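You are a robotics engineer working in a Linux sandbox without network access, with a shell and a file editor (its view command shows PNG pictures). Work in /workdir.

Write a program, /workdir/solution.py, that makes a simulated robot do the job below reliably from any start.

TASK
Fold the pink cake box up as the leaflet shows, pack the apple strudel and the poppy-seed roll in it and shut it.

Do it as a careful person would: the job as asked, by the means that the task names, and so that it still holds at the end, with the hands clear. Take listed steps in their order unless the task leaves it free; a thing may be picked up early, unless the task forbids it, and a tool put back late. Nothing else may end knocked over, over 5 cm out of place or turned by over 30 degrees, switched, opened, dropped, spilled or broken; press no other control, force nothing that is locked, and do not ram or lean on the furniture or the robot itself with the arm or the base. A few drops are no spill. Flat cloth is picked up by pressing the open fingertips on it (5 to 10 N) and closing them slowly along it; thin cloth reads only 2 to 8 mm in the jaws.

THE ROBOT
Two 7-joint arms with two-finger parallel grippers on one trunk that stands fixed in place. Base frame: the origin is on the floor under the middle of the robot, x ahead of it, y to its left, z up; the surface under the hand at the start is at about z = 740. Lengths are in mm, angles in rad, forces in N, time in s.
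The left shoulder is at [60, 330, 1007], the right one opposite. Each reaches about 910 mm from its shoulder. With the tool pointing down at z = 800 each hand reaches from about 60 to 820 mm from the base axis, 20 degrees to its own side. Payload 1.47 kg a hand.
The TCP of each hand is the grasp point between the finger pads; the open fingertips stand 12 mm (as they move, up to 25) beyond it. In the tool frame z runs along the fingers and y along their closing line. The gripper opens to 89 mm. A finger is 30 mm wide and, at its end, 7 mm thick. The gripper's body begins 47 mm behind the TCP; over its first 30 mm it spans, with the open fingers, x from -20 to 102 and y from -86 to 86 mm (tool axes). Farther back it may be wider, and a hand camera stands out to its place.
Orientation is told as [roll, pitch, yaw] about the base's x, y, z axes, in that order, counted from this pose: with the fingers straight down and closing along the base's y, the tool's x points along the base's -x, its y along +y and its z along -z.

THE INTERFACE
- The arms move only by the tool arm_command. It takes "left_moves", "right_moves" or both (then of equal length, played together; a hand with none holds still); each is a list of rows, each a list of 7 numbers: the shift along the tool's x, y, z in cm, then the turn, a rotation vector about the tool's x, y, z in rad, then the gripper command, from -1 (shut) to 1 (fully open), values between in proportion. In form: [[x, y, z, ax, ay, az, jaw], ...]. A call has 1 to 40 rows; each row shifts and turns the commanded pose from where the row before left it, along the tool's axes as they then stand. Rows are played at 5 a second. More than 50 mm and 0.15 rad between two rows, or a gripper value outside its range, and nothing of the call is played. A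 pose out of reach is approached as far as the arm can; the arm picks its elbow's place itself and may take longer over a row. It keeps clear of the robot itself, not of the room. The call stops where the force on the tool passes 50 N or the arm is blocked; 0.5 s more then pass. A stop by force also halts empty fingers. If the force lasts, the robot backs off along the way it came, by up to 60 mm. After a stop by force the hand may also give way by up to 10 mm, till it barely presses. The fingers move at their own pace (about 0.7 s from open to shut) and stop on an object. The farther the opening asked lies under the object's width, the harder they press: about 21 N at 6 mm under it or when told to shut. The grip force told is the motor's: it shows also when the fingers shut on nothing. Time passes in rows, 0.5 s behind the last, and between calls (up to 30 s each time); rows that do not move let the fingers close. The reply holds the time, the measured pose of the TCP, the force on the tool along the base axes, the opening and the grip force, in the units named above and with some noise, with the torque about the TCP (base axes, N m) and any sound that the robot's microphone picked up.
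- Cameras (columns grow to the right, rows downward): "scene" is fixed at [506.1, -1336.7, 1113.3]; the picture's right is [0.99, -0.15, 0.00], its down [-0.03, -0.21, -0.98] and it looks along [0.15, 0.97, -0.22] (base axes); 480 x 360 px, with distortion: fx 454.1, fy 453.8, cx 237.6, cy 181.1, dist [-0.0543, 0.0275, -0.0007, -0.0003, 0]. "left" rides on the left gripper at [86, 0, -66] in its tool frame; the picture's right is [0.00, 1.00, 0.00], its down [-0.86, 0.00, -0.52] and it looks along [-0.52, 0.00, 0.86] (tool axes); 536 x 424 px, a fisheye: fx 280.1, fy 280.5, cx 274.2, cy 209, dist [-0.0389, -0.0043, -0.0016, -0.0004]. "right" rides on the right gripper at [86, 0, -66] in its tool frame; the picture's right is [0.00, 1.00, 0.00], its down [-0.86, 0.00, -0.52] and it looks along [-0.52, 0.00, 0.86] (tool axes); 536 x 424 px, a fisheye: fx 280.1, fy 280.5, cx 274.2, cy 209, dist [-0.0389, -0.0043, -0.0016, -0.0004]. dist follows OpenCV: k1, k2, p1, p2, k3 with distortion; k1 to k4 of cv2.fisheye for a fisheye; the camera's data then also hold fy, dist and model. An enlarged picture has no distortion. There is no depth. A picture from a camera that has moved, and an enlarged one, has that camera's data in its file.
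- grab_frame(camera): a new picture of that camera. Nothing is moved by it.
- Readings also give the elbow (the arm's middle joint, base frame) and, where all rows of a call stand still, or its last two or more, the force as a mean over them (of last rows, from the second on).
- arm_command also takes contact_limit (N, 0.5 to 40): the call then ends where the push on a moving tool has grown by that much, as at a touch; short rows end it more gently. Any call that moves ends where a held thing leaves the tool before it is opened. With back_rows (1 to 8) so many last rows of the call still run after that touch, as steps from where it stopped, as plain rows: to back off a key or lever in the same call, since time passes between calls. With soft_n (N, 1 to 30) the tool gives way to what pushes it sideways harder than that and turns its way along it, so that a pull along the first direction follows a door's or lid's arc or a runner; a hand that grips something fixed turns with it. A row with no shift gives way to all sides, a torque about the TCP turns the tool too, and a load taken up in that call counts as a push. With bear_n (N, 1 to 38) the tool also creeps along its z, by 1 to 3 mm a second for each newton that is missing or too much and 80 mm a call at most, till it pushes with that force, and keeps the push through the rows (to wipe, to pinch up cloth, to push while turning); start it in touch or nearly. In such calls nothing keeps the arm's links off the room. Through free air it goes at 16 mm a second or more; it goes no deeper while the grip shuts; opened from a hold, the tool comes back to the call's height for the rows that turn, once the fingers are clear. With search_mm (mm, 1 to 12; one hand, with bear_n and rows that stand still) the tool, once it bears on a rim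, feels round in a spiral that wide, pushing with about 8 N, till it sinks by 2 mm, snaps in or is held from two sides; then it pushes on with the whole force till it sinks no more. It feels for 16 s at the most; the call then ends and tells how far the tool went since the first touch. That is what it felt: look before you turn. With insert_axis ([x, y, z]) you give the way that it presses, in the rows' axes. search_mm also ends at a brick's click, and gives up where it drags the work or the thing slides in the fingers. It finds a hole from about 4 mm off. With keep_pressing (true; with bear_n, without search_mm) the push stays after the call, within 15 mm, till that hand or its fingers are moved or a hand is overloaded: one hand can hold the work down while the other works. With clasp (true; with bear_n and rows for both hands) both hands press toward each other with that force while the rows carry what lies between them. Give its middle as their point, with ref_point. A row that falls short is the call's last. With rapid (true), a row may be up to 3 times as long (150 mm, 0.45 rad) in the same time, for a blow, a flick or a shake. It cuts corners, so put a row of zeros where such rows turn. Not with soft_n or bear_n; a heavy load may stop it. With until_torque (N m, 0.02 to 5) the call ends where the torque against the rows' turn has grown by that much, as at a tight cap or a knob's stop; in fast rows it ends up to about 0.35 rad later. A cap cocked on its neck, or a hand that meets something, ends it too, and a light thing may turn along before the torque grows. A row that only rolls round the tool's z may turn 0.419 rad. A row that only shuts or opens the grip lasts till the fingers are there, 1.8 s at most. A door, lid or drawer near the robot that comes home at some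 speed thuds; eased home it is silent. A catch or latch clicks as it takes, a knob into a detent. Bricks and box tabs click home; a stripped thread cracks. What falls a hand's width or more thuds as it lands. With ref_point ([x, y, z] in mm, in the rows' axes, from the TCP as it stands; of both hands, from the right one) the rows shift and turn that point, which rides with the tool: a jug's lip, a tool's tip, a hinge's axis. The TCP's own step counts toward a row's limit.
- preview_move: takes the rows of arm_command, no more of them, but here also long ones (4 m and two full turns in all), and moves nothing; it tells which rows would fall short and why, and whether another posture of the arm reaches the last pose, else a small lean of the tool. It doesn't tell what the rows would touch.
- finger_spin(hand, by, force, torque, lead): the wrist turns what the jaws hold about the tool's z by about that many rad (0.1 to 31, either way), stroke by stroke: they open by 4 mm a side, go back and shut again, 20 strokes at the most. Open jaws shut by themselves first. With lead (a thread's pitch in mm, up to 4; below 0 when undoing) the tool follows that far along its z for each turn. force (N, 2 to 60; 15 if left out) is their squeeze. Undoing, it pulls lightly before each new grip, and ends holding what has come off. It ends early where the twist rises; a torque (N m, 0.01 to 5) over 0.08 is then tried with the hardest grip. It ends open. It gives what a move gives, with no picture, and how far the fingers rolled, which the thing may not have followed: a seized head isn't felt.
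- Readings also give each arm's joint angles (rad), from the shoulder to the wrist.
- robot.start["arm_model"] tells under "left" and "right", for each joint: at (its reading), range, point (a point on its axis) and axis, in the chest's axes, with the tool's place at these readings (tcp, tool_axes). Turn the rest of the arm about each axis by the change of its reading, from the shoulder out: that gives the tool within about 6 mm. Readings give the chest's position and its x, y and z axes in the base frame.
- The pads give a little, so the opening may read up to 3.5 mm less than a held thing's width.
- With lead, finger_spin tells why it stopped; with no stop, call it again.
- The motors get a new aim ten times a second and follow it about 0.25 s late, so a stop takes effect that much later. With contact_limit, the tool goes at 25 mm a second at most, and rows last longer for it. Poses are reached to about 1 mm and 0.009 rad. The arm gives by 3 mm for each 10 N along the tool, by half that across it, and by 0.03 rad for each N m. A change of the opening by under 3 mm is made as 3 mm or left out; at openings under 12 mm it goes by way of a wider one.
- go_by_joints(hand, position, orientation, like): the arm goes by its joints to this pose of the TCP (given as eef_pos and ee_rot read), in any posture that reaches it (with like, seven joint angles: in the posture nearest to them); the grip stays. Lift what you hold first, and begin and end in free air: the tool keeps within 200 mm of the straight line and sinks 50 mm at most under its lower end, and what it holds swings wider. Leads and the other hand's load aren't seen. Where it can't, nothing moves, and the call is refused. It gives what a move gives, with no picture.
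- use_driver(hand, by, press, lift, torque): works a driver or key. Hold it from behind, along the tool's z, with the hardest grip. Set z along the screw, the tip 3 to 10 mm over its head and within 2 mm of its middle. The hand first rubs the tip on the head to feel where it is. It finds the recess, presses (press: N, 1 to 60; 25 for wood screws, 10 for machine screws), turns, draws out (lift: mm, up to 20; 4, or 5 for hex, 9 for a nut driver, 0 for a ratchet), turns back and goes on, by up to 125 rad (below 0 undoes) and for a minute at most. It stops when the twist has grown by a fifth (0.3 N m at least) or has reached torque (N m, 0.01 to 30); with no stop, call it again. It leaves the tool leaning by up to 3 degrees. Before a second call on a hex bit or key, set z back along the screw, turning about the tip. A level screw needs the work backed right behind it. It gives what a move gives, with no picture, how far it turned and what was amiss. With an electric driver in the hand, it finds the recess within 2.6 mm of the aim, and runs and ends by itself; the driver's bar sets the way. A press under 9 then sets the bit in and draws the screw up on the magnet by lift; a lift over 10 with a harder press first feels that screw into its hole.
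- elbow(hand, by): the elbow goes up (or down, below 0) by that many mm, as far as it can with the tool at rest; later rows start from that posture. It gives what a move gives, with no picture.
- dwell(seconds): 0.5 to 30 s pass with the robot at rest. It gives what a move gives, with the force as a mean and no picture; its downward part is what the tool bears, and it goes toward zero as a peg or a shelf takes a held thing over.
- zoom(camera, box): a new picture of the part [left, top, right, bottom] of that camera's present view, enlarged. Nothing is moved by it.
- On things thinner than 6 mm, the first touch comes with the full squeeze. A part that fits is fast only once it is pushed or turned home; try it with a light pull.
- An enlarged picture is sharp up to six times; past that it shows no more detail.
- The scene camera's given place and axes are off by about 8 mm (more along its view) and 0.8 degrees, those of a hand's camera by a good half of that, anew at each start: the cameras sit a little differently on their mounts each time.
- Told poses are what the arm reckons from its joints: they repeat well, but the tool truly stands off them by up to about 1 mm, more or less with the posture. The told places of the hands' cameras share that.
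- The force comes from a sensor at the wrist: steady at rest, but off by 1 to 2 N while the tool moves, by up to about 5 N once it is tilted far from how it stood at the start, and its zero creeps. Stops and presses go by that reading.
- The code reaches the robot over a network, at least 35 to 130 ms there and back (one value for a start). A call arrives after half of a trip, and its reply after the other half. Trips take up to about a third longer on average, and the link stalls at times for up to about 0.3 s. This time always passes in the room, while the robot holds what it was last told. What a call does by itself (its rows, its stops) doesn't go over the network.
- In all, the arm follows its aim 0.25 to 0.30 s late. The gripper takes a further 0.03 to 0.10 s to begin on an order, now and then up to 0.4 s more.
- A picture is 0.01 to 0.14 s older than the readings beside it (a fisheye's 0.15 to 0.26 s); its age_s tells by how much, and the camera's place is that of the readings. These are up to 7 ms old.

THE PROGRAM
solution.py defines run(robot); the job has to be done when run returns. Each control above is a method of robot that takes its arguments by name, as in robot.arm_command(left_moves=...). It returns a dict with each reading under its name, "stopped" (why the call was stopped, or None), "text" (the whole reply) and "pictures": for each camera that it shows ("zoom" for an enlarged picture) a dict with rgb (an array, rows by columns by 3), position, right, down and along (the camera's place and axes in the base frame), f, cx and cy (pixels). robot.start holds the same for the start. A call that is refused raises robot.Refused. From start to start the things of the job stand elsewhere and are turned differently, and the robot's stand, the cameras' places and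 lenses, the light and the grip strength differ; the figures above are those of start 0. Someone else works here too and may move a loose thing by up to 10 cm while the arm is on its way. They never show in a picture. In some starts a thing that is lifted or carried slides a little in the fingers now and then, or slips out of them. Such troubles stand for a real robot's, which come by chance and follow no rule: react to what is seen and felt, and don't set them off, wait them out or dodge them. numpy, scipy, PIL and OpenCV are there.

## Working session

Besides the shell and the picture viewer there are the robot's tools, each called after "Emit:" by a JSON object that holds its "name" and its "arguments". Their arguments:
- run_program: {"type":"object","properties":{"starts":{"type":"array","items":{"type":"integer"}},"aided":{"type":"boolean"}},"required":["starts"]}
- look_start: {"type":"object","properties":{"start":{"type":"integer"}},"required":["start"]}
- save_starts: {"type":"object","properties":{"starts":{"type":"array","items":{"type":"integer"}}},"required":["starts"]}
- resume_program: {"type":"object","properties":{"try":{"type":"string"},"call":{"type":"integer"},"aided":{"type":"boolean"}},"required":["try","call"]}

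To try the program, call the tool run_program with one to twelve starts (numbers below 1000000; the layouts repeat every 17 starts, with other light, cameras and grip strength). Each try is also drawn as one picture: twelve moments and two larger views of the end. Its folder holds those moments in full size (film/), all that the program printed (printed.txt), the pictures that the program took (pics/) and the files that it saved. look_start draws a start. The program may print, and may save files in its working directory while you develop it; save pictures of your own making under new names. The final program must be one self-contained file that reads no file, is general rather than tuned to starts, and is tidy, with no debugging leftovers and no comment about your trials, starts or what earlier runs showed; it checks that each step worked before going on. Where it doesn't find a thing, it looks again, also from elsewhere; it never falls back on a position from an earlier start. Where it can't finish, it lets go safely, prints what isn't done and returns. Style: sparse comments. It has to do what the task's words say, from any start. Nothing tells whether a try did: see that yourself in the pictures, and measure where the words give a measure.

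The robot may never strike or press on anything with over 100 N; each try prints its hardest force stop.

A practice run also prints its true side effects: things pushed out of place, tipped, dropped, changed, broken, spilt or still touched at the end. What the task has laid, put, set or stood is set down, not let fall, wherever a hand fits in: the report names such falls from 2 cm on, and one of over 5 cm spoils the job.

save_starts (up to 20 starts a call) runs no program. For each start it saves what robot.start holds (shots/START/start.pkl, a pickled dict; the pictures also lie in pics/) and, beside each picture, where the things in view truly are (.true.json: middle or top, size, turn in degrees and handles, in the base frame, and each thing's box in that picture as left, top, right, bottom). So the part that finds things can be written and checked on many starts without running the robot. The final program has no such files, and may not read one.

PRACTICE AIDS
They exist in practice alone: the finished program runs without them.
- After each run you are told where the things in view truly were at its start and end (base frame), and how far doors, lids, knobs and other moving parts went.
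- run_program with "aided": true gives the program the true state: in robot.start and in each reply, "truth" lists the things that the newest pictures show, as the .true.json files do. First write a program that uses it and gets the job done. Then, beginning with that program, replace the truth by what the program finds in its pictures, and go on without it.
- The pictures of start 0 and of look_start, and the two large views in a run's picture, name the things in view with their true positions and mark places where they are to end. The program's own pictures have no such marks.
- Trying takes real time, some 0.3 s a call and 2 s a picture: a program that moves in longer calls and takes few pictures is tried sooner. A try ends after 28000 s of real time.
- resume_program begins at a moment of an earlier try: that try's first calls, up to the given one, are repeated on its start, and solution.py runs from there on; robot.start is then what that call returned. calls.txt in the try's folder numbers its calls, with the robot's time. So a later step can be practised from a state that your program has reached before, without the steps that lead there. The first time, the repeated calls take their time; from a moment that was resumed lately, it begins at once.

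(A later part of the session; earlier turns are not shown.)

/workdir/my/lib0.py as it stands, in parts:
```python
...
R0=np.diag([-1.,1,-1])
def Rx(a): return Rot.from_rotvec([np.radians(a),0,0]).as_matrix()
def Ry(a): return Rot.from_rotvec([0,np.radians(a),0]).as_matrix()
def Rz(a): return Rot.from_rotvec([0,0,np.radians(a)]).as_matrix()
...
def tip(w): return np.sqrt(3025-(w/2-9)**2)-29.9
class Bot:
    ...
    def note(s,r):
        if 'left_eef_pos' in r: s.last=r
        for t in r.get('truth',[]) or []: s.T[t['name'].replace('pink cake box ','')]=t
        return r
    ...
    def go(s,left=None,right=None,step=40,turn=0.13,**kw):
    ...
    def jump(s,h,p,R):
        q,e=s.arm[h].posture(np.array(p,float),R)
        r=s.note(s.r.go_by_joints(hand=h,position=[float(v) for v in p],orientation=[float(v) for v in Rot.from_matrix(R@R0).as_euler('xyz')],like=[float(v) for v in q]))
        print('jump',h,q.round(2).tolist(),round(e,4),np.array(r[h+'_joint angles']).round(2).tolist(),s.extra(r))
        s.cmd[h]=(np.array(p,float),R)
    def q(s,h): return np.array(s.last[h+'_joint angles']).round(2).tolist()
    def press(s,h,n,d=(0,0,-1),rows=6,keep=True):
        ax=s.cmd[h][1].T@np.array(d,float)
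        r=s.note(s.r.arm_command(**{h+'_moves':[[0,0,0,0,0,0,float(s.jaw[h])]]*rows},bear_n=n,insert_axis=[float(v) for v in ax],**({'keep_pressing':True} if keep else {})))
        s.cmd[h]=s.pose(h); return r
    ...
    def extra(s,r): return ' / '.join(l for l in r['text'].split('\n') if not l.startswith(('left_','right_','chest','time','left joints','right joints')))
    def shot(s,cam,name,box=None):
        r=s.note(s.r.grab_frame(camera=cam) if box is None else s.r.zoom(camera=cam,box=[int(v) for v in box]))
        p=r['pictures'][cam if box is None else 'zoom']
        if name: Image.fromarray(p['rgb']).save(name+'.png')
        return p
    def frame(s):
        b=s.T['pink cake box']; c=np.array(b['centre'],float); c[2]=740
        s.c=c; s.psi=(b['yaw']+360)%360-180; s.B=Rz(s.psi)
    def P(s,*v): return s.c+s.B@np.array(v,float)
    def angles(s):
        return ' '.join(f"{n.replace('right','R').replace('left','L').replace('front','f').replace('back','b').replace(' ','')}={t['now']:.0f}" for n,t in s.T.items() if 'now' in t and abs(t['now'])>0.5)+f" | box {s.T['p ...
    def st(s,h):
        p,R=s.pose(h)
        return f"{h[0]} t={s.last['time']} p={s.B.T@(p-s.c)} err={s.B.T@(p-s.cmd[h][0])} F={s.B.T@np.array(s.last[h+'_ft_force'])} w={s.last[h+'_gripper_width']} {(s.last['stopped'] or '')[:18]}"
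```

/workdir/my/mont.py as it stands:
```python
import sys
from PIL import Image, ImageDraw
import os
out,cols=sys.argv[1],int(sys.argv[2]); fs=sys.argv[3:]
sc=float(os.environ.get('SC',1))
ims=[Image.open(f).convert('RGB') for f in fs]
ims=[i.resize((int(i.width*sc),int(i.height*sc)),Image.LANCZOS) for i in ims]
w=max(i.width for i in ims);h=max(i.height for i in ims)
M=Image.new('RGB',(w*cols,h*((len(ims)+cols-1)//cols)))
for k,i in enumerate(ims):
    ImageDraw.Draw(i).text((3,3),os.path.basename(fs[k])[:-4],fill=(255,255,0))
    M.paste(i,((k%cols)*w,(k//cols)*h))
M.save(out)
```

Emit:
{"name": "resume_program", "arguments": {"try": "007_start0", "call": 5, "aided": true}}

```text
start 0: the program ran to its end; ended at 104 s after 28 calls; force stops 0; side effects: cake box is still touched; picture: runs/010_start0/film.png
truly, at the start (base frame, mm): pink cake box middle [607.0, -113.0, 741.0], turned 175.0 degrees; apple strudel middle [800.0, 210.0, 769.0], turned -145.0 degrees; pink cake box inside top [607.0, -115.0, 743.0], turned 175.0 degrees; poppy-seed roll middle [731.0, 162.0, 769.0], turned -145.0 degrees; pink cake box right front ear middle [502.0, 18.0, 741.0], turned to -0.0 degrees (shut 90.0, open 0.0); pink cake box right back ear middle [482.0, -223.0, 741.0], turned to 0.0 degrees (shut 90.0, open 0.0); pink cake box right side middle [492.0, -104.0, 741.0], turned to 0.0 degrees (shut 90.0, open 0.0); pink cake box inner wall middle [622.0, 61.0, 741.0], turned to 0.0 degrees (shut 90.0, open 0.0); pink cake box right lid wing middle [481.0, -343.0, 741.0], turned to 0.0 degrees (shut 90.0, open 0.0); pink cake box wall top middle [619.0, 34.0, 741.0], turned to -0.0 degrees (shut 90.0, open 0.0); pink cake box front wall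 middle [617.0, 7.0, 741.0], turned to -0.0 degrees (shut 90.0, open 0.0); pink cake box back wall middle [597.0, -234.0, 741.0], turned to -0.0 degrees (shut 90.0, open 0.0); pink cake box lid middle [587.0, -349.0, 741.0], turned to 0.0 degrees (shut 90.0, open 0.0); cooling board middle [765.0, 186.0, 747.0], turned -145.0 degrees; pink cake box left back ear middle [712.0, -243.0, 741.0], turned to 0.0 degrees (shut 90.0, open 0.0); pink cake box lid flap middle [578.0, -459.0, 741.0], turned to 0.0 degrees (shut 90.0, open 0.0)
truly, at the end (base frame, mm): pink cake box middle [617.0, -117.0, 741.0], turned 176.0 degrees; apple strudel middle [800.0, 210.0, 769.0], turned -145.0 degrees; pink cake box inside top [617.0, -119.0, 743.0], turned 176.0 degrees; poppy-seed roll middle [731.0, 162.0, 769.0], turned -145.0 degrees; pink cake box front wall middle [625.0, 3.0, 742.0], turned to 0.0 degrees (shut 90.0, open 0.0); pink cake box right side middle [501.0, -110.0, 741.0], turned to 0.1 degrees (shut 90.0, open 0.0); pink cake box wall top middle [626.0, 31.0, 742.0], turned to -0.0 degrees (shut 90.0, open 0.0); pink cake box right back ear middle [494.0, -230.0, 742.0], turned to 0.1 degrees (shut 90.0, open 0.0); pink cake box right front ear middle [509.0, 12.0, 742.0], turned to 0.0 degrees (shut 90.0, open 0.0); pink cake box inner wall middle [628.0, 58.0, 742.0], turned to -0.0 degrees (shut 90.0, open 0.0); pink cake box left side middle [732.0, -125.0, 742.0], turned to 0.0 degrees (shut 90.0, open 0.0); pink cake box left front ear middle [740.0, -2.0, 742.0], turned to 0.0 degrees (shut 90.0, open 0.0); pink cake box back wall middle [609.0, -238.0, 741.0], turned to 0.0 degrees (shut 90.0, open 0.0); pink cake box right lid wing middle [496.0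, -349.0, 742.0], turned to 0.0 degrees (shut 90.0, open 0.0); pink cake box left back ear middle [724.0, -244.0, 742.0], turned to 0.0 degrees (shut 90.0, open 0.0); pink cake box lid middle [602.0, -353.0, 742.0], turned to -0.0 degrees (shut 90.0, open 0.0)
truly, parts that move: pink cake box right front ear turns from 90 (shut) to 0 (open) degrees: -0 at the start, -0 to -0 on the way, 0 at the end; pink cake box right back ear turns from 90 (shut) to 0 (open) degrees: 0 at the start, 0 to 0.1 on the way, 0.1 at the end; pink cake box right side turns from 90 (shut) to 0 (open) degrees: 0 at the start, 0 to 9.4 on the way, 0.1 at the end; pink cake box inner wall turns from 90 (shut) to 0 (open) degrees: 0 at the start, 0 to 0 on the way, -0 at the end; pink cake box right lid wing turns from 90 (shut) to 0 (open) degrees: 0 at the start, 0 to 0 on the way, 0 at the end; pink cake box wall top turns from 90 (shut) to 0 (open) degrees: -0 at the start, -0 to -0 on the way, -0 at the end; pink cake box front wall turns from 90 (shut) to 0 (open) degrees: -0 at the start, -0 to -0 on the way, 0 at the end; pink cake box back wall turns from 90 (shut) to 0 (open) degrees: -0 at the start, -0 to -0 on the way, 0 at the end
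l t=17.8 p=[-26.5  54.3  24.9] err=[0. 0. 0.] F=[-9.1  4.2 29.5] w=0.0  
r t=21.7 p=[-152.   -39.6   24.6] err=[0. 0. 0.] F=[-2.5 -0.9  6.1] w=0.0 stopped in row 5 (
r t=23.4 p=[-151.6  -39.8   24.6] err=[ 0.4 -0.2  0.6] F=[-1.4  0.9  4. ] w=0.0 
r t=24.8 p=[-142.6  -39.7   24.6] err=[0. 0. 0.] F=[-3.2 -0.1  5.4] w=0.0  
0 r t=26.1 p=[-139.1  -41.2   25.6] err=[0. 0. 0.] F=[-5.  -0.  -0.8] w=0.0  Rside=1 | box [613.0, -117.0, 741.0] 175.0 tilt 0 
1 r t=27.3 p=[-136.9  -41.8   28.4] err=[0. 0. 0.] F=[-7.1 -0.9 -1.3] w=0.0  Rside=4 | box [614.0, -117.0, 741.0] 176.0 tilt 0 
2 r t=28.6 p=[-134.4  -42.5   32.7] err=[0. 0. 0.] F=[-7.8 -3.  -2.4] w=0.0  Rside=9 | box [616.0, -117.0, 741.0] 176.0 tilt 0 
3 r t=29.8 p=[-126.7  -40.7   40.4] err=[0. 0. 0.] F=[ 0.7  0.5 -0.2] w=0.0   | box [617.0, -117.0, 741.0] 176.0 tilt 0 
4 r t=31.1 p=[-112.4  -40.7   46. ] err=[0. 0. 0.] F=[0.2 0.3 0. ] w=0.0   | box [617.0, -117.0, 741.0] 176.0 tilt 0 
    l t=31.1 p=[-21.   52.9  25.1] err=[ 5.5 -1.4  0.2] F=[-1.2 -0.  29.4] w=0.0 
 | box [617.0, -117.0, 741.0] 176.0 tilt 0
35 r t=32.8 p=[-138.4  -39.4   48. ] err=[0.3 0.6 0.6] F=[ 0.2 -0.1 -0.2] w=0.0   | box [617.0, -117.0, 741.0] 176.0 tilt 0
45 r t=34.0 p=[-133.2  -40.    53.3] err=[ 0.3  0.  -0.5] F=[ 0.   0.  -0.1] w=0.0   | box [617.0, -117.0, 741.0] 176.0 tilt 0
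60 r t=35.4 p=[-124.1  -40.3   61.5] err=[-0.3 -0.3  0. ] F=[ 0.2  0.  -0.2] w=0.0   | box [617.0, -117.0, 741.0] 176.0 tilt 0
75 r t=36.9 p=[-112.   -40.    65.9] err=[ 0.4 -0.  -0.4] F=[ 0.1  0.1 -0.1] w=0.0   | box [617.0, -117.0, 741.0] 176.0 tilt 0
90 r t=38.3 p=[-99.8 -40.8  67.2] err=[ 0.2 -0.8 -0.7] F=[-0.1 -0.1  0. ] w=0.0   | box [617.0, -117.0, 741.0] 176.0 tilt 0
 | box [617.0, -117.0, 741.0] 176.0 tilt 0
 | box [617.0, -117.0, 741.0] 176.0 tilt 0
105 r t=52.8 p=[-89.3 -40.2  64.1] err=[ 0.3 -0.2 -0.4] F=[ 0.3  0.2 -0.1] w=0.0   | box [617.0, -117.0, 741.0] 176.0 tilt 0
 | box [617.0, -117.0, 741.0] 176.0 tilt 0
120 r t=56.9 p=[-79.6 -40.7  60. ] err=[ 0.2 -0.7 -0.5] F=[-0.1 -0.1 -0.3] w=0.0   | box [617.0, -117.0, 741.0] 176.0 tilt 0
 | box [617.0, -117.0, 741.0] 176.0 tilt 0
135 r t=61.2 p=[-71.9 -39.9  53.7] err=[-0.6  0.1 -0.5] F=[-0.2  0.1 -0.3] w=0.0   | box [617.0, -117.0, 741.0] 176.0 tilt 0
 | box [617.0, -117.0, 741.0] 176.0 tilt 0
 | box [617.0, -117.0, 741.0] 176.0 tilt 0
 | box [617.0, -117.0, 741.0] 176.0 tilt 0
```

```bash
cd /workdir; cd runs/010*; cut -c1-250 printed.txt | head -12; python3 ../../my/mont.py ../../my/m.png 3 a?.png
```

```text
l t=17.8 p=[-26.5  54.3  24.9] err=[0. 0. 0.] F=[-9.1  4.2 29.5] w=0.0  
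r t=21.7 p=[-152.   -39.6   24.6] err=[0. 0. 0.] F=[-2.5 -0.9  6.1] w=0.0 stopped in row 5 (
r t=23.4 p=[-151.6  -39.8   24.6] err=[ 0.4 -0.2  0.6] F=[-1.4  0.9  4. ] w=0.0 
r t=24.8 p=[-142.6  -39.7   24.6] err=[0. 0. 0.] F=[-3.2 -0.1  5.4] w=0.0  
0 r t=26.1 p=[-139.1  -41.2   25.6] err=[0. 0. 0.] F=[-5.  -0.  -0.8] w=0.0  Rside=1 | box [613.0, -117.0, 741.0] 175.0 tilt 0 
1 r t=27.3 p=[-136.9  -41.8   28.4] err=[0. 0. 0.] F=[-7.1 -0.9 -1.3] w=0.0  Rside=4 | box [614.0, -117.0, 741.0] 176.0 tilt 0 
2 r t=28.6 p=[-134.4  -42.5   32.7] err=[0. 0. 0.] F=[-7.8 -3.  -2.4] w=0.0  Rside=9 | box [616.0, -117.0, 741.0] 176.0 tilt 0 
3 r t=29.8 p=[-126.7  -40.7   40.4] err=[0. 0. 0.] F=[ 0.7  0.5 -0.2] w=0.0   | box [617.0, -117.0, 741.0] 176.0 tilt 0 
4 r t=31.1 p=[-112.4  -40.7   46. ] err=[0. 0. 0.] F=[0.2 0.3 0. ] w=0.0   | box [617.0, -117.0, 741.0] 176.0 tilt 0 
    l t=31.1 p=[-21.   52.9  25.1] err=[ 5.5 -1.4  0.2] F=[-1.2 -0.  29.4] w=0.0 
 | box [617.0, -117.0, 741.0] 176.0 tilt 0
35 r t=32.8 p=[-138.4  -39.4   48. ] err=[0.3 0.6 0.6] F=[ 0.2 -0.1 -0.2] w=0.0   | box [617.0, -117.0, 741.0] 176.0 tilt 0
```

View /workdir/my/m.png

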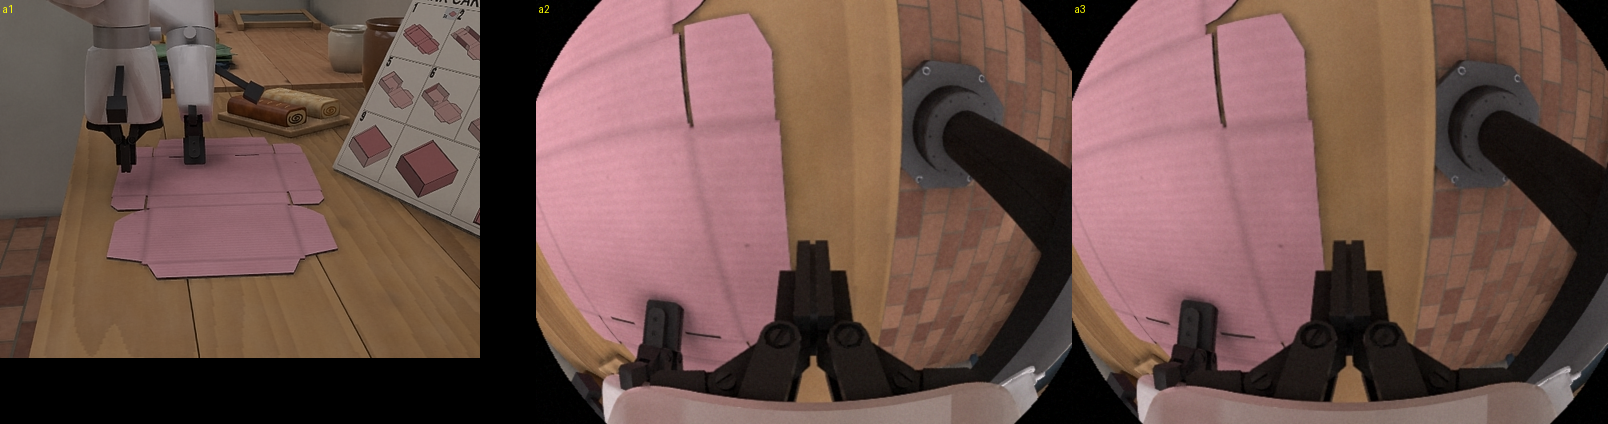

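```bash
cd /workdir; cat my/lib0.py > solution.py; cat >> solution.py <<'E'
def run(robot):
    b=Bot(robot); b.frame(); P=b.P
    Z=np.array([0,0,1.])
    b.jump('left',[400,250,950],Rx(-25)@Rz(180)@R0)
    b.go(right=[(P(165,-70,60),b.B@R0,89),(P(165,-70,18),)])
    b.go(right=(P(165,-70,5),),contact_limit=1.5,step=2); print(b.st('right'),b.q('right'))
    z=b.cmd['right'][0][2]+0.3
    b.go(right=([503+154.5,-180,z],R0),step=8); print(b.st('right'),b.angles())
    b.go(right=[([665,-180,z],),([600,-250,900],)])
    b.frame(); print(b.angles())
    b.go(left=(None,None,0),right=(None,None,0))
    RR=b.B@Ry(-35)@Rz(90)@R0
    b.jump('right',[400,-250,900],RR)
    b.go(left=(P(-30,55,40),b.B@Rx(-25)@Rz(180)@R0,0))
    b.go(left=(P(-30,55,10),),contact_limit=2,step=3)
    r=b.press('left',20); print(b.st('left'),b.extra(r))
    Y=-40
    def top(a,d=6):
        A=np.radians(a); k=np.array([-91.5-48*np.cos(A)-1.5*np.sin(A),Y,1.5+48*np.sin(A)-1.5*np.cos(A)])
        return P(*k)-RR[:,2]*(24.4-d)-(b.B@Ry(-35))[:,0]*7
    b.go(right=[(top(0)+[-15,0,30],),(top(0)+[-10,0,0],)]); print(b.st('right'),b.q('right'))
    for a in (0,5,10,15,20,30):
        b.go(right=(top(a),),step=4); print(a,b.st('right'),b.angles())
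    b.go(right=(top(0)+[-5,0,0],),step=8); print('back',b.angles())
    for a in (30,45,60):
        b.go(right=(top(a),),step=4); print(a,b.st('right'),b.angles())
    b.shot('scene','a1',[100,130,340,310]); b.frame()
    b.go(right=[(top(30),),(top(10),)],step=8); print('back',b.angles())
    for a in (45,60,75,90,105):
        b.go(right=(top(a),),step=4); print(a,b.st('right'),b.angles())
    b.go(right=[(top(60),),(top(30),)],step=8); print('back',b.angles())
    b.note(robot.dwell(seconds=10)); print(b.angles())
    b.go(right=[(top(60),),(top(90),)],step=8)
    for a in (105,120,135,150):
        b.go(right=(top(a,2)+[0,0,-0.1*(a-90)],),step=4); print(a,b.st('right'),b.angles())
    b.shot('scene','a2',[100,130,340,310])
    b.go(right=[(top(120),),(top(90),),(top(60),),(top(40),)],step=8); print('back',b.angles())
    for i in range(2):
        b.note(robot.dwell(seconds=20)); print(b.angles())
    b.shot('scene','a3',[100,130,340,310])
E
```

```text
(no output)
```

Emit:
{"name": "run_program", "arguments": {"starts": [0], "aided": true}}

```text
start 0: the program ran to its end; ended at 122 s after 40 calls; force stops 0; side effects: cake box is still touched; picture: runs/011_start0/film.png
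truly, at the start (base frame, mm): pink cake box middle [607.0, -113.0, 741.0], turned 175.0 degrees; apple strudel middle [800.0, 210.0, 769.0], turned -145.0 degrees; pink cake box inside top [607.0, -115.0, 743.0], turned 175.0 degrees; poppy-seed roll middle [731.0, 162.0, 769.0], turned -145.0 degrees; pink cake box right front ear middle [502.0, 18.0, 741.0], turned to -0.0 degrees (shut 90.0, open 0.0); pink cake box right back ear middle [482.0, -223.0, 741.0], turned to 0.0 degrees (shut 90.0, open 0.0); pink cake box right side middle [492.0, -104.0, 741.0], turned to 0.0 degrees (shut 90.0, open 0.0); pink cake box inner wall middle [622.0, 61.0, 741.0], turned to 0.0 degrees (shut 90.0, open 0.0); pink cake box right lid wing middle [481.0, -343.0, 741.0], turned to 0.0 degrees (shut 90.0, open 0.0); pink cake box wall top middle [619.0, 34.0, 741.0], turned to -0.0 degrees (shut 90.0, open 0.0); pink cake box front wall middle [617.0, 7.0, 741.0], turned to -0.0 degrees (shut 90.0, open 0.0); pink cake box back wall middle [597.0, -234.0, 741.0], turned to -0.0 degrees (shut 90.0, open 0.0); pink cake box lid middle [587.0, -349.0, 741.0], turned to 0.0 degrees (shut 90.0, open 0.0); cooling board middle [765.0, 186.0, 747.0], turned -145.0 degrees; pink cake box left back ear middle [712.0, -243.0, 741.0], turned to 0.0 degrees (shut 90.0, open 0.0); pink cake box lid flap middle [578.0, -459.0, 741.0], turned to 0.0 degrees (shut 90.0, open 0.0)
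truly, at the end (base frame, mm): pink cake box middle [506.0, -115.0, 741.0], turned -179.0 degrees; apple strudel middle [800.0, 210.0, 769.0], turned -145.0 degrees; pink cake box inside top [506.0, -116.0, 743.0], turned -179.0 degrees; poppy-seed roll middle [731.0, 162.0, 769.0], turned -145.0 degrees; pink cake box right side middle [391.0, -116.0, 741.0], turned to -0.1 degrees (shut 90.0, open 0.0); pink cake box front wall middle [505.0, 6.0, 742.0], turned to 0.0 degrees (shut 90.0, open 0.0); pink cake box right back ear middle [392.0, -236.0, 741.0], turned to 0.1 degrees (shut 90.0, open 0.0); pink cake box wall top middle [505.0, 33.0, 742.0], turned to -0.0 degrees (shut 90.0, open 0.0); pink cake box right front ear middle [389.0, 6.0, 741.0], turned to 0.1 degrees (shut 90.0, open 0.0); pink cake box inner wall middle [504.0, 60.0, 742.0], turned to -0.0 degrees (shut 90.0, open 0.0); pink cake box left side middle [622.0, -113.0, 742.0], turned to 0.0 degrees (shut 90.0, open 0.0); pink cake box left front ear middle [620.0, 9.0, 742.0], turned to 0.0 degrees (shut 90.0, open 0.0); pink cake box back wall middle [508.0, -235.0, 741.0], turned to 0.0 degrees (shut 90.0, open 0.0); pink cake box right lid wing middle [403.0, -355.0, 741.0], turned to 0.0 degrees (shut 90.0, open 0.0); pink cake box left back ear middle [623.0, -234.0, 742.0], turned to 0.0 degrees (shut 90.0, open 0.0); pink cake box lid middle [509.0, -351.0, 742.0], turned to -0.0 degrees (shut 90.0, open 0.0)
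truly, parts that move: pink cake box right front ear turns from 90 (shut) to 0 (open) degrees: -0 at the start, -0 to 0.1 on the way, 0.1 at the end; pink cake box right back ear turns from 90 (shut) to 0 (open) degrees: 0 at the start, 0 to 0.1 on the way, 0.1 at the end; pink cake box right side turns from 90 (shut) to 0 (open) degrees: 0 at the start, -1.7 to 8 on the way, -0.1 at the end; pink cake box inner wall turns from 90 (shut) to 0 (open) degrees: 0 at the start, 0 to 0 on the way, -0 at the end; pink cake box right lid wing turns from 90 (shut) to 0 (open) degrees: 0 at the start, 0 to 0 on the way, 0 at the end; pink cake box wall top turns from 90 (shut) to 0 (open) degrees: -0 at the start, -0 to -0 on the way, -0 at the end; pink cake box front wall turns from 90 (shut) to 0 (open) degrees: -0 at the start, -0 to -0 on the way, 0 at the end; pink cake box back wall turns from 90 (shut) to 0 (open) degrees: -0 at the start, -0 to -0 on the way, 0 at the end
35.2 p=[-156.7  -40.7   15.1] err=[-1.  -0.7 -0.1] F=[ 0.2 -0.1 -0.5] w=0.0   | box [505.0, -114.0, 741.0] -179.0 tilt 0
10 r t=36.2 p=[-156.5  -41.1   18.7] err=[-1.2 -1.1 -0.7] F=[ 0.7 -0.2 -2.1] w=0.0  Rside=5 | box [505.0, -114.0, 741.0] -179.0 tilt 0
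15 r t=37.2 p=[-155.8  -40.2   23.3] err=[-1.3 -0.2 -0.2] F=[-2.1 -0.6 -1.9] w=0.0  Rside=8 | box [506.0, -114.0, 741.0] -179.0 tilt 0
20 r t=38.3 p=[-153.8  -40.2   27.9] err=[-0.4 -0.2  0.3] F=[ 0.2 -0.3 -0.1] w=0.0   | box [506.0, -114.0, 741.0] -179.0 tilt 0
30 r t=39.5 p=[-151.1  -40.7   35.7] err=[-1.  -0.7  0.4] F=[ 0.2 -0.1  0. ] w=0.0   | box [506.0, -114.0, 741.0] -179.0 tilt 0
back  | box [506.0, -114.0, 741.0] -179.0 tilt 0
30 r t=43.0 p=[-151.6  -40.2   35.8] err=[-1.5 -0.2  0.5] F=[0.2 0.1 0. ] w=0.0   | box [506.0, -114.0, 741.0] -179.0 tilt 0
45 r t=44.5 p=[-143.5  -40.4   45.5] err=[-0.7 -0.4  0.1] F=[ 0.1 -0.3  0. ] w=0.0   | box [506.0, -114.0, 741.0] -179.0 tilt 0
60 r t=45.9 p=[-134.6  -40.6   53.5] err=[-1.5 -0.6  0.1] F=[ 0.2 -0.2  0. ] w=0.0   | box [506.0, -114.0, 741.0] -179.0 tilt 0
back Rside=-2 | box [506.0, -114.0, 742.0] -179.0 tilt 0
45 r t=50.2 p=[-145.   -40.4   45.7] err=[-2.2 -0.4  0.3] F=[ 0.1 -0.   0.1] w=0.0   | box [506.0, -114.0, 741.0] -179.0 tilt 0
60 r t=51.6 p=[-134.6  -41.1   52.8] err=[-1.6 -1.1 -0.6] F=[-0.  -0.1  0. ] w=0.0   | box [506.0, -114.0, 741.0] -179.0 tilt 0
75 r t=53.0 p=[-123.1  -41.1   58.3] err=[-1.5 -1.1 -0.2] F=[0.1 0.1 0.3] w=0.0   | box [506.0, -114.0, 741.0] -179.0 tilt 0
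90 r t=54.5 p=[-111.   -40.5   61. ] err=[-1.7 -0.5  0.4] F=[ 0.1 -0.   0.1] w=0.0   | box [506.0, -114.0, 741.0] -179.0 tilt 0
105 r t=56.1 p=[-98.1 -40.   59.6] err=[-1.3  0.   0.3] F=[0.3 0.1 0.3] w=0.0   | box [506.0, -114.0, 741.0] -179.0 tilt 0
back  | box [506.0, -114.0, 741.0] -179.0 tilt 0
 | box [506.0, -114.0, 741.0] -179.0 tilt 0
105 r t=72.6 p=[-100.7  -40.2   60.9] err=[-1.6 -0.2 -0.2] F=[-0.  -0.1  0.1] w=0.0   | box [506.0, -115.0, 741.0] -179.0 tilt 0
120 r t=74.0 p=[-89.  -40.5  55. ] err=[-1.6 -0.5 -0.2] F=[0.1 0.1 0. ] w=0.0   | box [506.0, -115.0, 741.0] -179.0 tilt 0
135 r t=75.5 p=[-79.3 -39.6  46.1] err=[-2.1  0.4 -0.2] F=[-0.1  0.   0.2] w=0.0   | box [506.0, -115.0, 741.0] -179.0 tilt 0
150 r t=76.9 p=[-70.9 -39.9  35.5] err=[-1.6  0.1  0.4] F=[-0.  -0.4  0.3] w=0.0   | box [506.0, -115.0, 741.0] -179.0 tilt 0
back  | box [506.0, -115.0, 741.0] -179.0 tilt 0
 | box [506.0, -115.0, 741.0] -179.0 tilt 0
 | box [506.0, -115.0, 741.0] -179.0 tilt 0
```

```bash
cd /workdir; cd runs/011*; cut -c1-250 printed.txt | head -16; python3 ../../my/mont.py ../../my/m.png 3 a?.png
```

```text
jump left [0.08, -0.4, -0.09, 2.53, 0.46, 1.06, -0.24] 0.0 [0.09, -0.4, -0.1, 2.53, 0.46, 1.06, -0.24] 
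r t=9.1 p=[164.3 -70.4  12.3] err=[0. 0. 0.] F=[ 0.  -0.1  0.6] w=88.8 stopped in row 5 ( [0.31, 1.26, -0.35, 0.71, 0.35, 1.22, -2.98]
r t=12.5 p=[ 56.7 -62.1  13. ] err=[0.6 0.3 0.4] F=[ 0.3  0.3 -0.2] w=88.8   | box [504.0, -112.0, 742.0] -179.0 tilt 0
 | box [504.0, -112.0, 742.0] -179.0 tilt 0
jump right [0.07, -0.65, 0.21, 3.07, -0.2, 0.12, 2.03] 0.0 [0.07, -0.65, 0.23, 3.07, -0.16, 0.11, 1.99] 
l t=28.9 p=[-28.5  53.7  25.1] err=[0. 0. 0.] F=[-5.3  3.9 20. ] w=0.0  
r t=32.9 p=[-167.   -40.6   10.7] err=[-1.2 -0.8 -0.4] F=[ 0.5 -0.1  0.2] w=0.0  [1.81, -1.91, -2.02, 3.02, -2.7, 1.87, 3.06]
0 r t=34.1 p=[-156.5  -40.7   11.4] err=[-0.7 -0.7  0.3] F=[ 0.   0.  -0.2] w=0.0   | box [505.0, -114.0, 741.0] -179.0 tilt 0
5 r t=35.2 p=[-156.7  -40.7   15.1] err=[-1.  -0.7 -0.1] F=[ 0.2 -0.1 -0.5] w=0.0   | box [505.0, -114.0, 741.0] -179.0 tilt 0
10 r t=36.2 p=[-156.5  -41.1   18.7] err=[-1.2 -1.1 -0.7] F=[ 0.7 -0.2 -2.1] w=0.0  Rside=5 | box [505.0, -114.0, 741.0] -179.0 tilt 0
15 r t=37.2 p=[-155.8  -40.2   23.3] err=[-1.3 -0.2 -0.2] F=[-2.1 -0.6 -1.9] w=0.0  Rside=8 | box [506.0, -114.0, 741.0] -179.0 tilt 0
20 r t=38.3 p=[-153.8  -40.2   27.9] err=[-0.4 -0.2  0.3] F=[ 0.2 -0.3 -0.1] w=0.0   | box [506.0, -114.0, 741.0] -179.0 tilt 0
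30 r t=39.5 p=[-151.1  -40.7   35.7] err=[-1.  -0.7  0.4] F=[ 0.2 -0.1  0. ] w=0.0   | box [506.0, -114.0, 741.0] -179.0 tilt 0
back  | box [506.0, -114.0, 741.0] -179.0 tilt 0
30 r t=43.0 p=[-151.6  -40.2   35.8] err=[-1.5 -0.2  0.5] F=[0.2 0.1 0. ] w=0.0   | box [506.0, -114.0, 741.0] -179.0 tilt 0
45 r t=44.5 p=[-143.5  -40.4   45.5] err=[-0.7 -0.4  0.1] F=[ 0.1 -0.3  0. ] w=0.0   | box [506.0, -114.0, 741.0] -179.0 tilt 0
```

View /workdir/my/m.png

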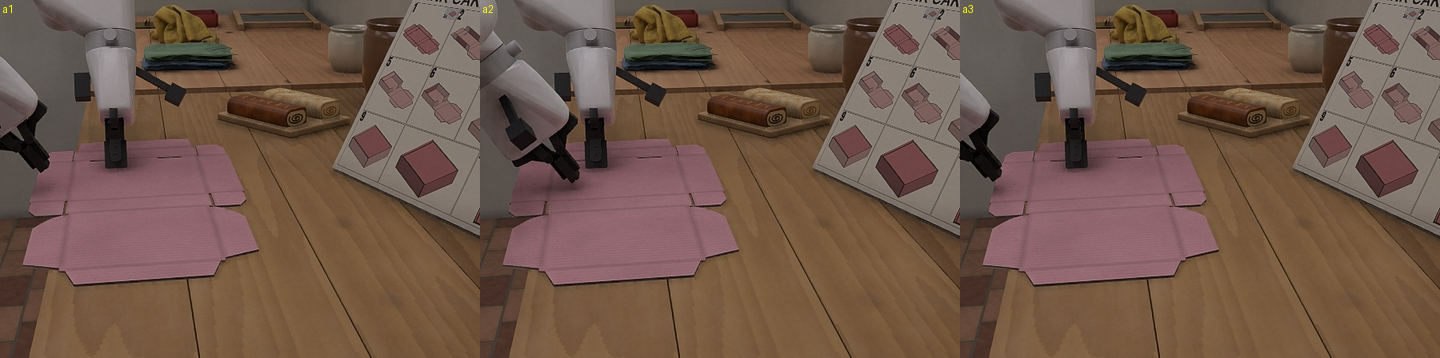

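```bash
cd /workdir; head -14 runs/011*/calls.txt; cat my/lib0.py > solution.py; cat >> solution.py <<'E'
def run(robot):
    b=Bot(robot); b.frame(); P=b.P
    Z=np.array([0,0,1.]); Y=-40; T=45
    RR=b.B@Ry(-T)@Rz(90)@R0
    def top(a,d=11):
        A=np.radians(a); k=np.array([-91.5-48*np.cos(A)-1.5*np.sin(A),Y,1.5+48*np.sin(A)-1.5*np.cos(A)])
        if a>45:
            r=48-min(d,(a-45)*0.3+8); k=np.array([-91.5-r*np.cos(A)-1.5*np.sin(A),Y,1.5+r*np.sin(A)-1.5*np.cos(A)]); d=0
        return P(*k)-RR[:,2]*(24.4-d)-(b.B@Ry(-T))[:,0]*7
    b.go(right=[(top(0)+[-15,0,30],RR),(top(0)+[-10,0,0],)]); print(b.st('right'),b.q('right'))
    for a in (0,5,10,15,20,30):
        b.go(right=(top(a),),step=4); print(a,b.st('right'),b.angles())
    b.go(right=(top(0)+[-5,0,0],),step=8); print('back',b.angles())
    for a in (30,45,60):
        b.go(right=(top(a),),step=4); print(a,b.st('right'),b.angles())
    b.shot('scene','a1',[100,130,340,310]); b.frame()
    b.go(right=[(top(30),),(top(10),)],step=8); print('back',b.angles())
    for a in (45,60,75,90,105):
        b.go(right=(top(a),),step=4); print(a,b.st('right'),b.angles())
    b.go(right=[(top(60),),(top(30),)],step=8); print('back',b.angles())
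    b.note(robot.dwell(seconds=10)); print(b.angles())
    b.go(right=[(top(60),),(top(90),)],step=8)
    for a in (105,120,135):
        b.go(right=(top(a),),step=4); print(a,b.st('right'),b.angles())
    b.shot('scene','a2',[100,130,340,310])
    b.go(right=[(top(120),),(top(90),),(top(60),),(top(40),)],step=8); print('back',b.angles())
    for i in range(2):
        b.note(robot.dwell(seconds=20)); print(b.angles())
    b.shot('scene','a3',[100,130,340,310])
E
```

```text
1 3.6 s go_by_joints
2 7.5 s arm_command
3 9.1 s arm_command
4 12.5 s arm_command
5 14.5 s arm_command
6 15.9 s arm_command
7 22.4 s go_by_joints
8 25.1 s arm_command
9 27.0 s arm_command
10 28.9 s arm_command
11 32.9 s arm_command
12 34.1 s arm_command
13 35.2 s arm_command
14 36.2 s arm_command
```

Emit:
{"name": "resume_program", "arguments": {"try": "011_start0", "call": 10, "aided": true}}

```text
start 0: the program ran to its end; ended at 118 s after 29 calls; force stops 0; side effects: cake box is still touched; picture: runs/012_start0/film.png
truly, at the start (base frame, mm): pink cake box middle [607.0, -113.0, 741.0], turned 175.0 degrees; apple strudel middle [800.0, 210.0, 769.0], turned -145.0 degrees; pink cake box inside top [607.0, -115.0, 743.0], turned 175.0 degrees; poppy-seed roll middle [731.0, 162.0, 769.0], turned -145.0 degrees; pink cake box right front ear middle [502.0, 18.0, 741.0], turned to -0.0 degrees (shut 90.0, open 0.0); pink cake box right back ear middle [482.0, -223.0, 741.0], turned to 0.0 degrees (shut 90.0, open 0.0); pink cake box right side middle [492.0, -104.0, 741.0], turned to 0.0 degrees (shut 90.0, open 0.0); pink cake box inner wall middle [622.0, 61.0, 741.0], turned to 0.0 degrees (shut 90.0, open 0.0); pink cake box right lid wing middle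 [481.0, -343.0, 741.0], turned to 0.0 degrees (shut 90.0, open 0.0); pink cake box wall top middle [619.0, 34.0, 741.0], turned to -0.0 degrees (shut 90.0, open 0.0); pink cake box front wall middle [617.0, 7.0, 741.0], turned to -0.0 degrees (shut 90.0, open 0.0); pink cake box back wall middle [597.0, -234.0, 741.0], turned to -0.0 degrees (shut 90.0, open 0.0); pink cake box lid middle [587.0, -349.0, 741.0], turned to 0.0 degrees (shut 90.0, open 0.0); cooling board middle [765.0, 186.0, 747.0], turned -145.0 degrees; pink cake box left back ear middle [712.0, -243.0, 741.0], turned to 0.0 degrees (shut 90.0, open 0.0); pink cake box lid flap middle [578.0, -459.0, 741.0], turned to 0.0 degrees (shut 90.0, open 0.0)
truly, at the end (base frame, mm): pink cake box middle [512.0, -114.0, 741.0], turned -177.0 degrees; apple strudel middle [800.0, 210.0, 769.0], turned -145.0 degrees; pink cake box inside top [512.0, -116.0, 743.0], turned -177.0 degrees; poppy-seed roll middle [731.0, 162.0, 769.0], turned -145.0 degrees; pink cake box right side middle [411.0, -118.0, 764.0], turned to 66.0 degrees (shut 90.0, open 0.0); pink cake box front wall middle [507.0, 7.0, 742.0], turned to 0.1 degrees (shut 90.0, open 0.0); pink cake box right back ear middle [416.0, -238.0, 763.0], turned to 0.1 degrees (shut 90.0, open 0.0); pink cake box right front ear middle [405.0, 4.0, 763.0], turned to 0.0 degrees (shut 90.0, open 0.0); pink cake box wall top middle [505.0, 34.0, 742.0], turned to -0.0 degrees (shut 90.0, open 0.0); pink cake box inner wall middle [504.0, 61.0, 742.0], turned to -0.0 degrees (shut 90.0, open 0.0); pink cake box left side middle [628.0, -109.0, 742.0], turned to 0.0 degrees (shut 90.0, open 0.0); pink cake box left front ear middle [622.0, 14.0, 742.0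], turned to 0.1 degrees (shut 90.0, open 0.0); pink cake box back wall middle [517.0, -234.0, 741.0], turned to 0.0 degrees (shut 90.0, open 0.0); pink cake box right lid wing middle [417.0, -358.0, 741.0], turned to 0.0 degrees (shut 90.0, open 0.0); pink cake box left back ear middle [633.0, -229.0, 742.0], turned to 0.0 degrees (shut 90.0, open 0.0); pink cake box lid middle [523.0, -350.0, 742.0], turned to -0.0 degrees (shut 90.0, open 0.0)
truly, parts that move: pink cake box right front ear turns from 90 (shut) to 0 (open) degrees: -0 at the start, -0 to 0.1 on the way, 0 at the end; pink cake box right back ear turns from 90 (shut) to 0 (open) degrees: 0 at the start, 0 to 0.1 on the way, 0.1 at the end; pink cake box right side turns from 90 (shut) to 0 (open) degrees: 0 at the start, -4.3 to 129.9 on the way, 66 at the end; pink cake box inner wall turns from 90 (shut) to 0 (open) degrees: 0 at the start, 0 to 0 on the way, -0 at the end; pink cake box right lid wing turns from 90 (shut) to 0 (open) degrees: 0 at the start, 0 to 0 on the way, 0 at the end; pink cake box wall top turns from 90 (shut) to 0 (open) degrees: -0 at the start, -0 to -0 on the way, -0 at the end; pink cake box front wall turns from 90 (shut) to 0 (open) degrees: -0 at the start, -0 to 0.1 on the way, 0.1 at the end; pink cake box back wall turns from 90 (shut) to 0 (open) degrees: -0 at the start, -0.1 to 0.1 on the way, 0 at the end
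] F=[-5.4 -1.8  1. ] w=0.0  Rside=-1 | box [506.0, -114.0, 742.0] -179.0 tilt 0
10 r t=36.2 p=[-155.   -39.8   12. ] err=[-1.6  0.2 -0.9] F=[-4.2 -0.9 -1.5] w=0.0  Rside=3 | box [507.0, -114.0, 741.0] -179.0 tilt 0
15 r t=37.2 p=[-154.1  -40.1   15.6] err=[-1.4 -0.1 -1.4] F=[-5.1 -2.2 -2.5] w=0.0  Rside=7 | box [508.0, -114.0, 741.0] -179.0 tilt 0
20 r t=38.3 p=[-152.8  -40.1   18.9] err=[-1.3 -0.1 -2.1] F=[-4.1 -2.  -3.5] w=0.0  Rside=10 | box [508.0, -114.0, 741.0] -179.0 tilt 0
30 r t=39.5 p=[-150.1  -40.6   26.4] err=[-1.9 -0.6 -2.3] F=[-6.2 -2.6 -3.9] w=0.0  Rside=19 | box [509.0, -114.0, 741.0] -179.0 tilt 0
back Rside=4 | box [509.0, -114.0, 741.0] -179.0 tilt 0
30 r t=43.3 p=[-150.3  -39.8   26.9] err=[-2.1  0.2 -1.8] F=[-5.2 -2.6 -3.6] w=0.0  Rside=20 | box [509.0, -114.0, 741.0] -179.0 tilt 0
45 r t=44.8 p=[-143.6  -39.8   38. ] err=[-2.7  0.2 -0.9] F=[-6.4 -0.8 -2.3] w=0.0  Rside=35 | box [510.0, -114.0, 741.0] -178.0 tilt 0
60 r t=46.0 p=[-137.1  -39.8   44.9] err=[-3.6  0.2 -0.2] F=[-7.4 -2.5  0.2] w=0.0  Rside=47 | box [510.0, -114.0, 741.0] -178.0 tilt 0
back Rside=8 | box [511.0, -114.0, 741.0] -178.0 tilt 0
45 r t=50.3 p=[-144.5  -38.9   39.6] err=[-3.6  1.   0.7] F=[-7.5 -1.2  1.4] w=0.0  Rside=40 | box [512.0, -114.0, 741.0] -178.0 tilt 0
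60 r t=51.5 p=[-136.8  -38.5   45.8] err=[-3.3  1.2  0.7] F=[-7.9 -0.9  2.1] w=0.0  Rside=52 | box [512.0, -114.0, 741.0] -178.0 tilt 0
75 r t=52.8 p=[-128.7  -38.3   50.8] err=[-4.   1.4  1.6] F=[-7.2 -0.8  2.7] w=0.0  Rside=64 | box [512.0, -114.0, 741.0] -178.0 tilt 0
90 r t=54.0 p=[-118.7  -38.1   53.5] err=[-3.5  1.6  2.7] F=[-5.9  0.8  4.6] w=0.0  Rside=79 | box [512.0, -114.0, 741.0] -178.0 tilt 0
105 r t=55.3 p=[-107.6  -38.4   51.9] err=[-2.   1.3  2. ] F=[-4.5  1.   3.3] w=0.0  Rside=95 | box [512.0, -114.0, 741.0] -178.0 tilt 0
back Rside=46 | box [512.0, -114.0, 741.0] -178.0 tilt 0
Rside=46 | box [512.0, -114.0, 741.0] -177.0 tilt 0
105 r t=71.0 p=[-107.2  -39.2   50.3] err=[-1.7  0.5  0.4] F=[-4.9 -1.3  0.5] w=0.0  Rside=96 | box [512.0, -114.0, 741.0] -177.0 tilt 0
120 r t=72.2 p=[-97.5 -39.1  47.8] err=[-1.   0.6  1.2] F=[-4.3 -0.6  3.1] w=0.0  Rside=112 | box [512.0, -114.0, 741.0] -177.0 tilt 0
135 r t=73.5 p=[-88.8 -38.8  42.7] err=[-0.2  0.9  1.7] F=[-3.4 -0.7  3.7] w=0.0  Rside=130 | box [512.0, -114.0, 741.0] -177.0 tilt 0
back Rside=66 | box [512.0, -114.0, 741.0] -177.0 tilt 0
Rside=66 | box [512.0, -114.0, 741.0] -177.0 tilt 0
Rside=66 | box [512.0, -114.0, 741.0] -177.0 tilt 0
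```

```bash
cd /workdir; cd runs/012*; cut -c1-250 printed.txt | head -8; python3 ../../my/mont.py ../../my/m.png 3 a?.png
```

```text
SHORT right 11.0 [1.8, -1.87, -2.24, 3.06, -3.07, 1.85, 3.06] right hand out of reach, approached as far as the arm can: row 6 (row 6: joint 5, 7 at its end (1 is at the shoulder); short by 11.0 mm and 0.0 rad)
r t=32.7 p=[-165.3  -40.2   15.4] err=[0. 0. 0.] F=[ 0.2 -0.1  0. ] w=0.0  [1.8, -1.87, -2.24, 3.06, -3.07, 1.85, 3.06]
0 r t=34.1 p=[-156.8  -39.4    6.3] err=[-2.9  0.6  1.8] F=[-6.7 -2.2  3.4] w=0.0  Rside=-4 | box [505.0, -114.0, 742.0] -179.0 tilt 0
5 r t=35.2 p=[-155.9  -39.4    9. ] err=[-2.   0.6  0.3] F=[-5.4 -1.8  1. ] w=0.0  Rside=-1 | box [506.0, -114.0, 742.0] -179.0 tilt 0
10 r t=36.2 p=[-155.   -39.8   12. ] err=[-1.6  0.2 -0.9] F=[-4.2 -0.9 -1.5] w=0.0  Rside=3 | box [507.0, -114.0, 741.0] -179.0 tilt 0
15 r t=37.2 p=[-154.1  -40.1   15.6] err=[-1.4 -0.1 -1.4] F=[-5.1 -2.2 -2.5] w=0.0  Rside=7 | box [508.0, -114.0, 741.0] -179.0 tilt 0
20 r t=38.3 p=[-152.8  -40.1   18.9] err=[-1.3 -0.1 -2.1] F=[-4.1 -2.  -3.5] w=0.0  Rside=10 | box [508.0, -114.0, 741.0] -179.0 tilt 0
30 r t=39.5 p=[-150.1  -40.6   26.4] err=[-1.9 -0.6 -2.3] F=[-6.2 -2.6 -3.9] w=0.0  Rside=19 | box [509.0, -114.0, 741.0] -179.0 tilt 0
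```

View /workdir/my/m.png

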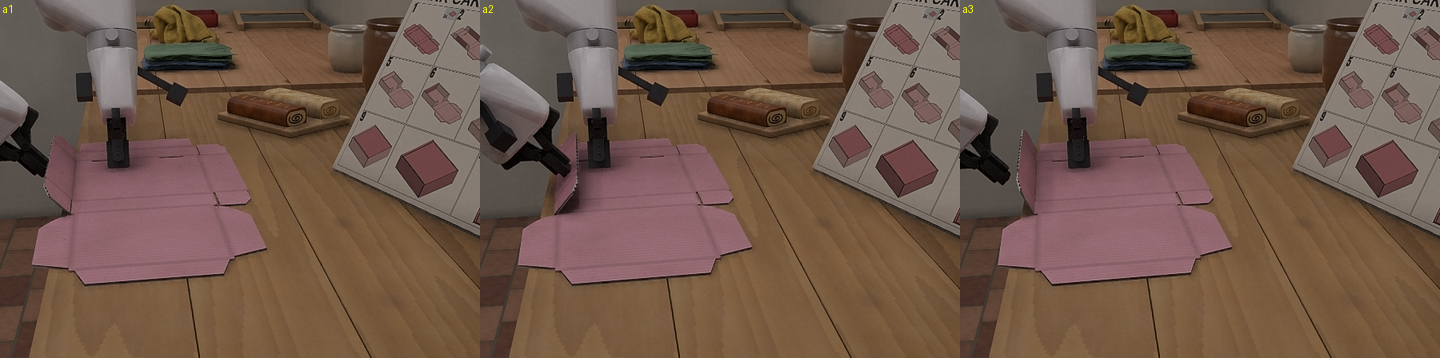

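```bash
cd /workdir; cat >> my/lib0.py <<'E'
Z=np.array([0,0,1.])
class Hinge:
    """u: inward, cam: camera side"""
    def __init__(s,H,u,cam):
        s.H=np.array(H,float); s.u=np.array(u,float); x=np.cross(s.u,Z); s.x=x*np.sign(x@cam)
    def pose(s,A,tau,w):
        t=np.radians(tau); d=-np.sin(t)*s.u-np.cos(t)*Z; c=np.cos(t)*s.u-np.sin(t)*Z
        p=s.H+A[0]*s.u+A[1]*Z-tip(w)*d-(w/2+7)*c
        return p,np.array([s.x,np.cross(d,s.x),d]).T,w
def wt(a,r,e,A):
    a=np.radians(a); A=np.array(A,float)
    K=np.array([-r*np.cos(a)-1.5*np.sin(a),1.5+r*np.sin(a)-1.5*np.cos(a)])
    v=K-A; L=np.sqrt(max(v@v-e*e,1)); t=np.arctan2(v[1],-v[0])-np.arctan2(e,L)
    if a-t>np.pi/2:
        v=K-e*np.array([-np.cos(a),np.sin(a)])-A; L=np.hypot(*v); t=np.arctan2(v[1],-v[0])
    return L-7,np.degrees(t)
E
cat my/lib0.py > solution.py; cat >> solution.py <<'E'
def fold(b,h,name,Hb,ub,r,cam):
    b.frame(); g=Hinge(b.P(*Hb,0),b.B@np.array([*ub,0.]),cam)
    w=r+14; t0=-np.degrees(3/(w+7))
    b.go(**{h:[g.pose((17,60),t0,w),g.pose((17,8),t0,w)]}); b.cmd[h]=b.pose(h)
    b.go(**{h:g.pose((17,-4),t0,w)},contact_limit=2,step=2); print(name,b.st(h),b.q(h))
    dz=b.cmd[h][0][2]-g.pose((17,3),t0,w)[0][2]; print('dz',dz)
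    z=3+dz-6
    b.go(**{h:g.pose((17,z),t0,w)}); print(b.st(h))
    b.go(**{h:[g.pose((17,z),t0,w-9)]*2}); print(b.st(h),b.last[h+'_finger_force'],b.angles())
    way=[]
    for a in (8,16,24,32,40,48):
        ww,t=wt(a,r,0,(17,3)); print(a,ww,t)
        way.append(g.pose((17+a*0.05,z),t+t0*0,ww-5))
    for x in (way[:3],way[3:]):
        b.go(**{h:x},turn=0.145); print(b.st(h),b.last[h+'_finger_force'],b.angles())
    b.shot('scene',name+'1',[100,130,340,310])
    b.go(**{h:[g.pose((20,z+3),30,w+6),g.pose((20,15),15,w+20),g.pose((20,30),0,89)]}); print(b.st(h),b.angles()); b.cmd[h]=b.pose(h)
    b.frame(); g=Hinge(b.P(*Hb,0),b.B@np.array([*ub,0.]),cam)
    s=min(r+11,96-r-3); e=7
    b.go(**{h:[g.pose((s,20),0,89),g.pose((s,z),0,89)]},step=10); print(b.st(h),b.angles())
    for aa in ((20,30,40),(50,60,70),(80,90,100),(110,120,130)):
        way=[]
        for a in aa:
            ww,t=wt(a,r,e,(s,3)); way+=[g.pose((s,z),t,min(ww,89))]*2
        b.go(**{h:way}); print(aa[-1],round(ww,1),round(t,1),b.st(h),b.last[h+'_finger_force'],b.angles())
    b.shot('scene',name+'2',[100,130,340,310])
    for a in (140,150,160,170,176,180):
        A=np.radians(a); Q=np.array([-(r-e)*np.cos(A)-1.5*np.sin(A),1.5+(r-e)*np.sin(A)-1.5*np.cos(A)])
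        t=max(0,(160-a)*0.8); T=np.radians(t)
        b.go(**{h:g.pose(Q+(ww+7)*np.array([np.cos(T),-np.sin(T)])+[0,dz],t,ww)}); print(a,b.st(h),b.angles())
    b.go(**{h:[g.pose((ww+7+20,30),0,ww),g.pose((ww+7-10,60),0,ww),g.pose((ww+7-10,90),0,ww)]},step=10); print(b.angles())
def run(robot):
    b=Bot(robot); b.frame()
    b.jump('left',[300,400,1000],R0)
    b.jump('right',[500,-200,950],b.B@Rz(-90)@R0)
    fold(b,'right','a',(-91.5,0),(1,0),48,[0,1,0])
    fold(b,'right','b',(-87,-250),(1,0),39,[0,1,0])
E
```

```text
(no output)
```

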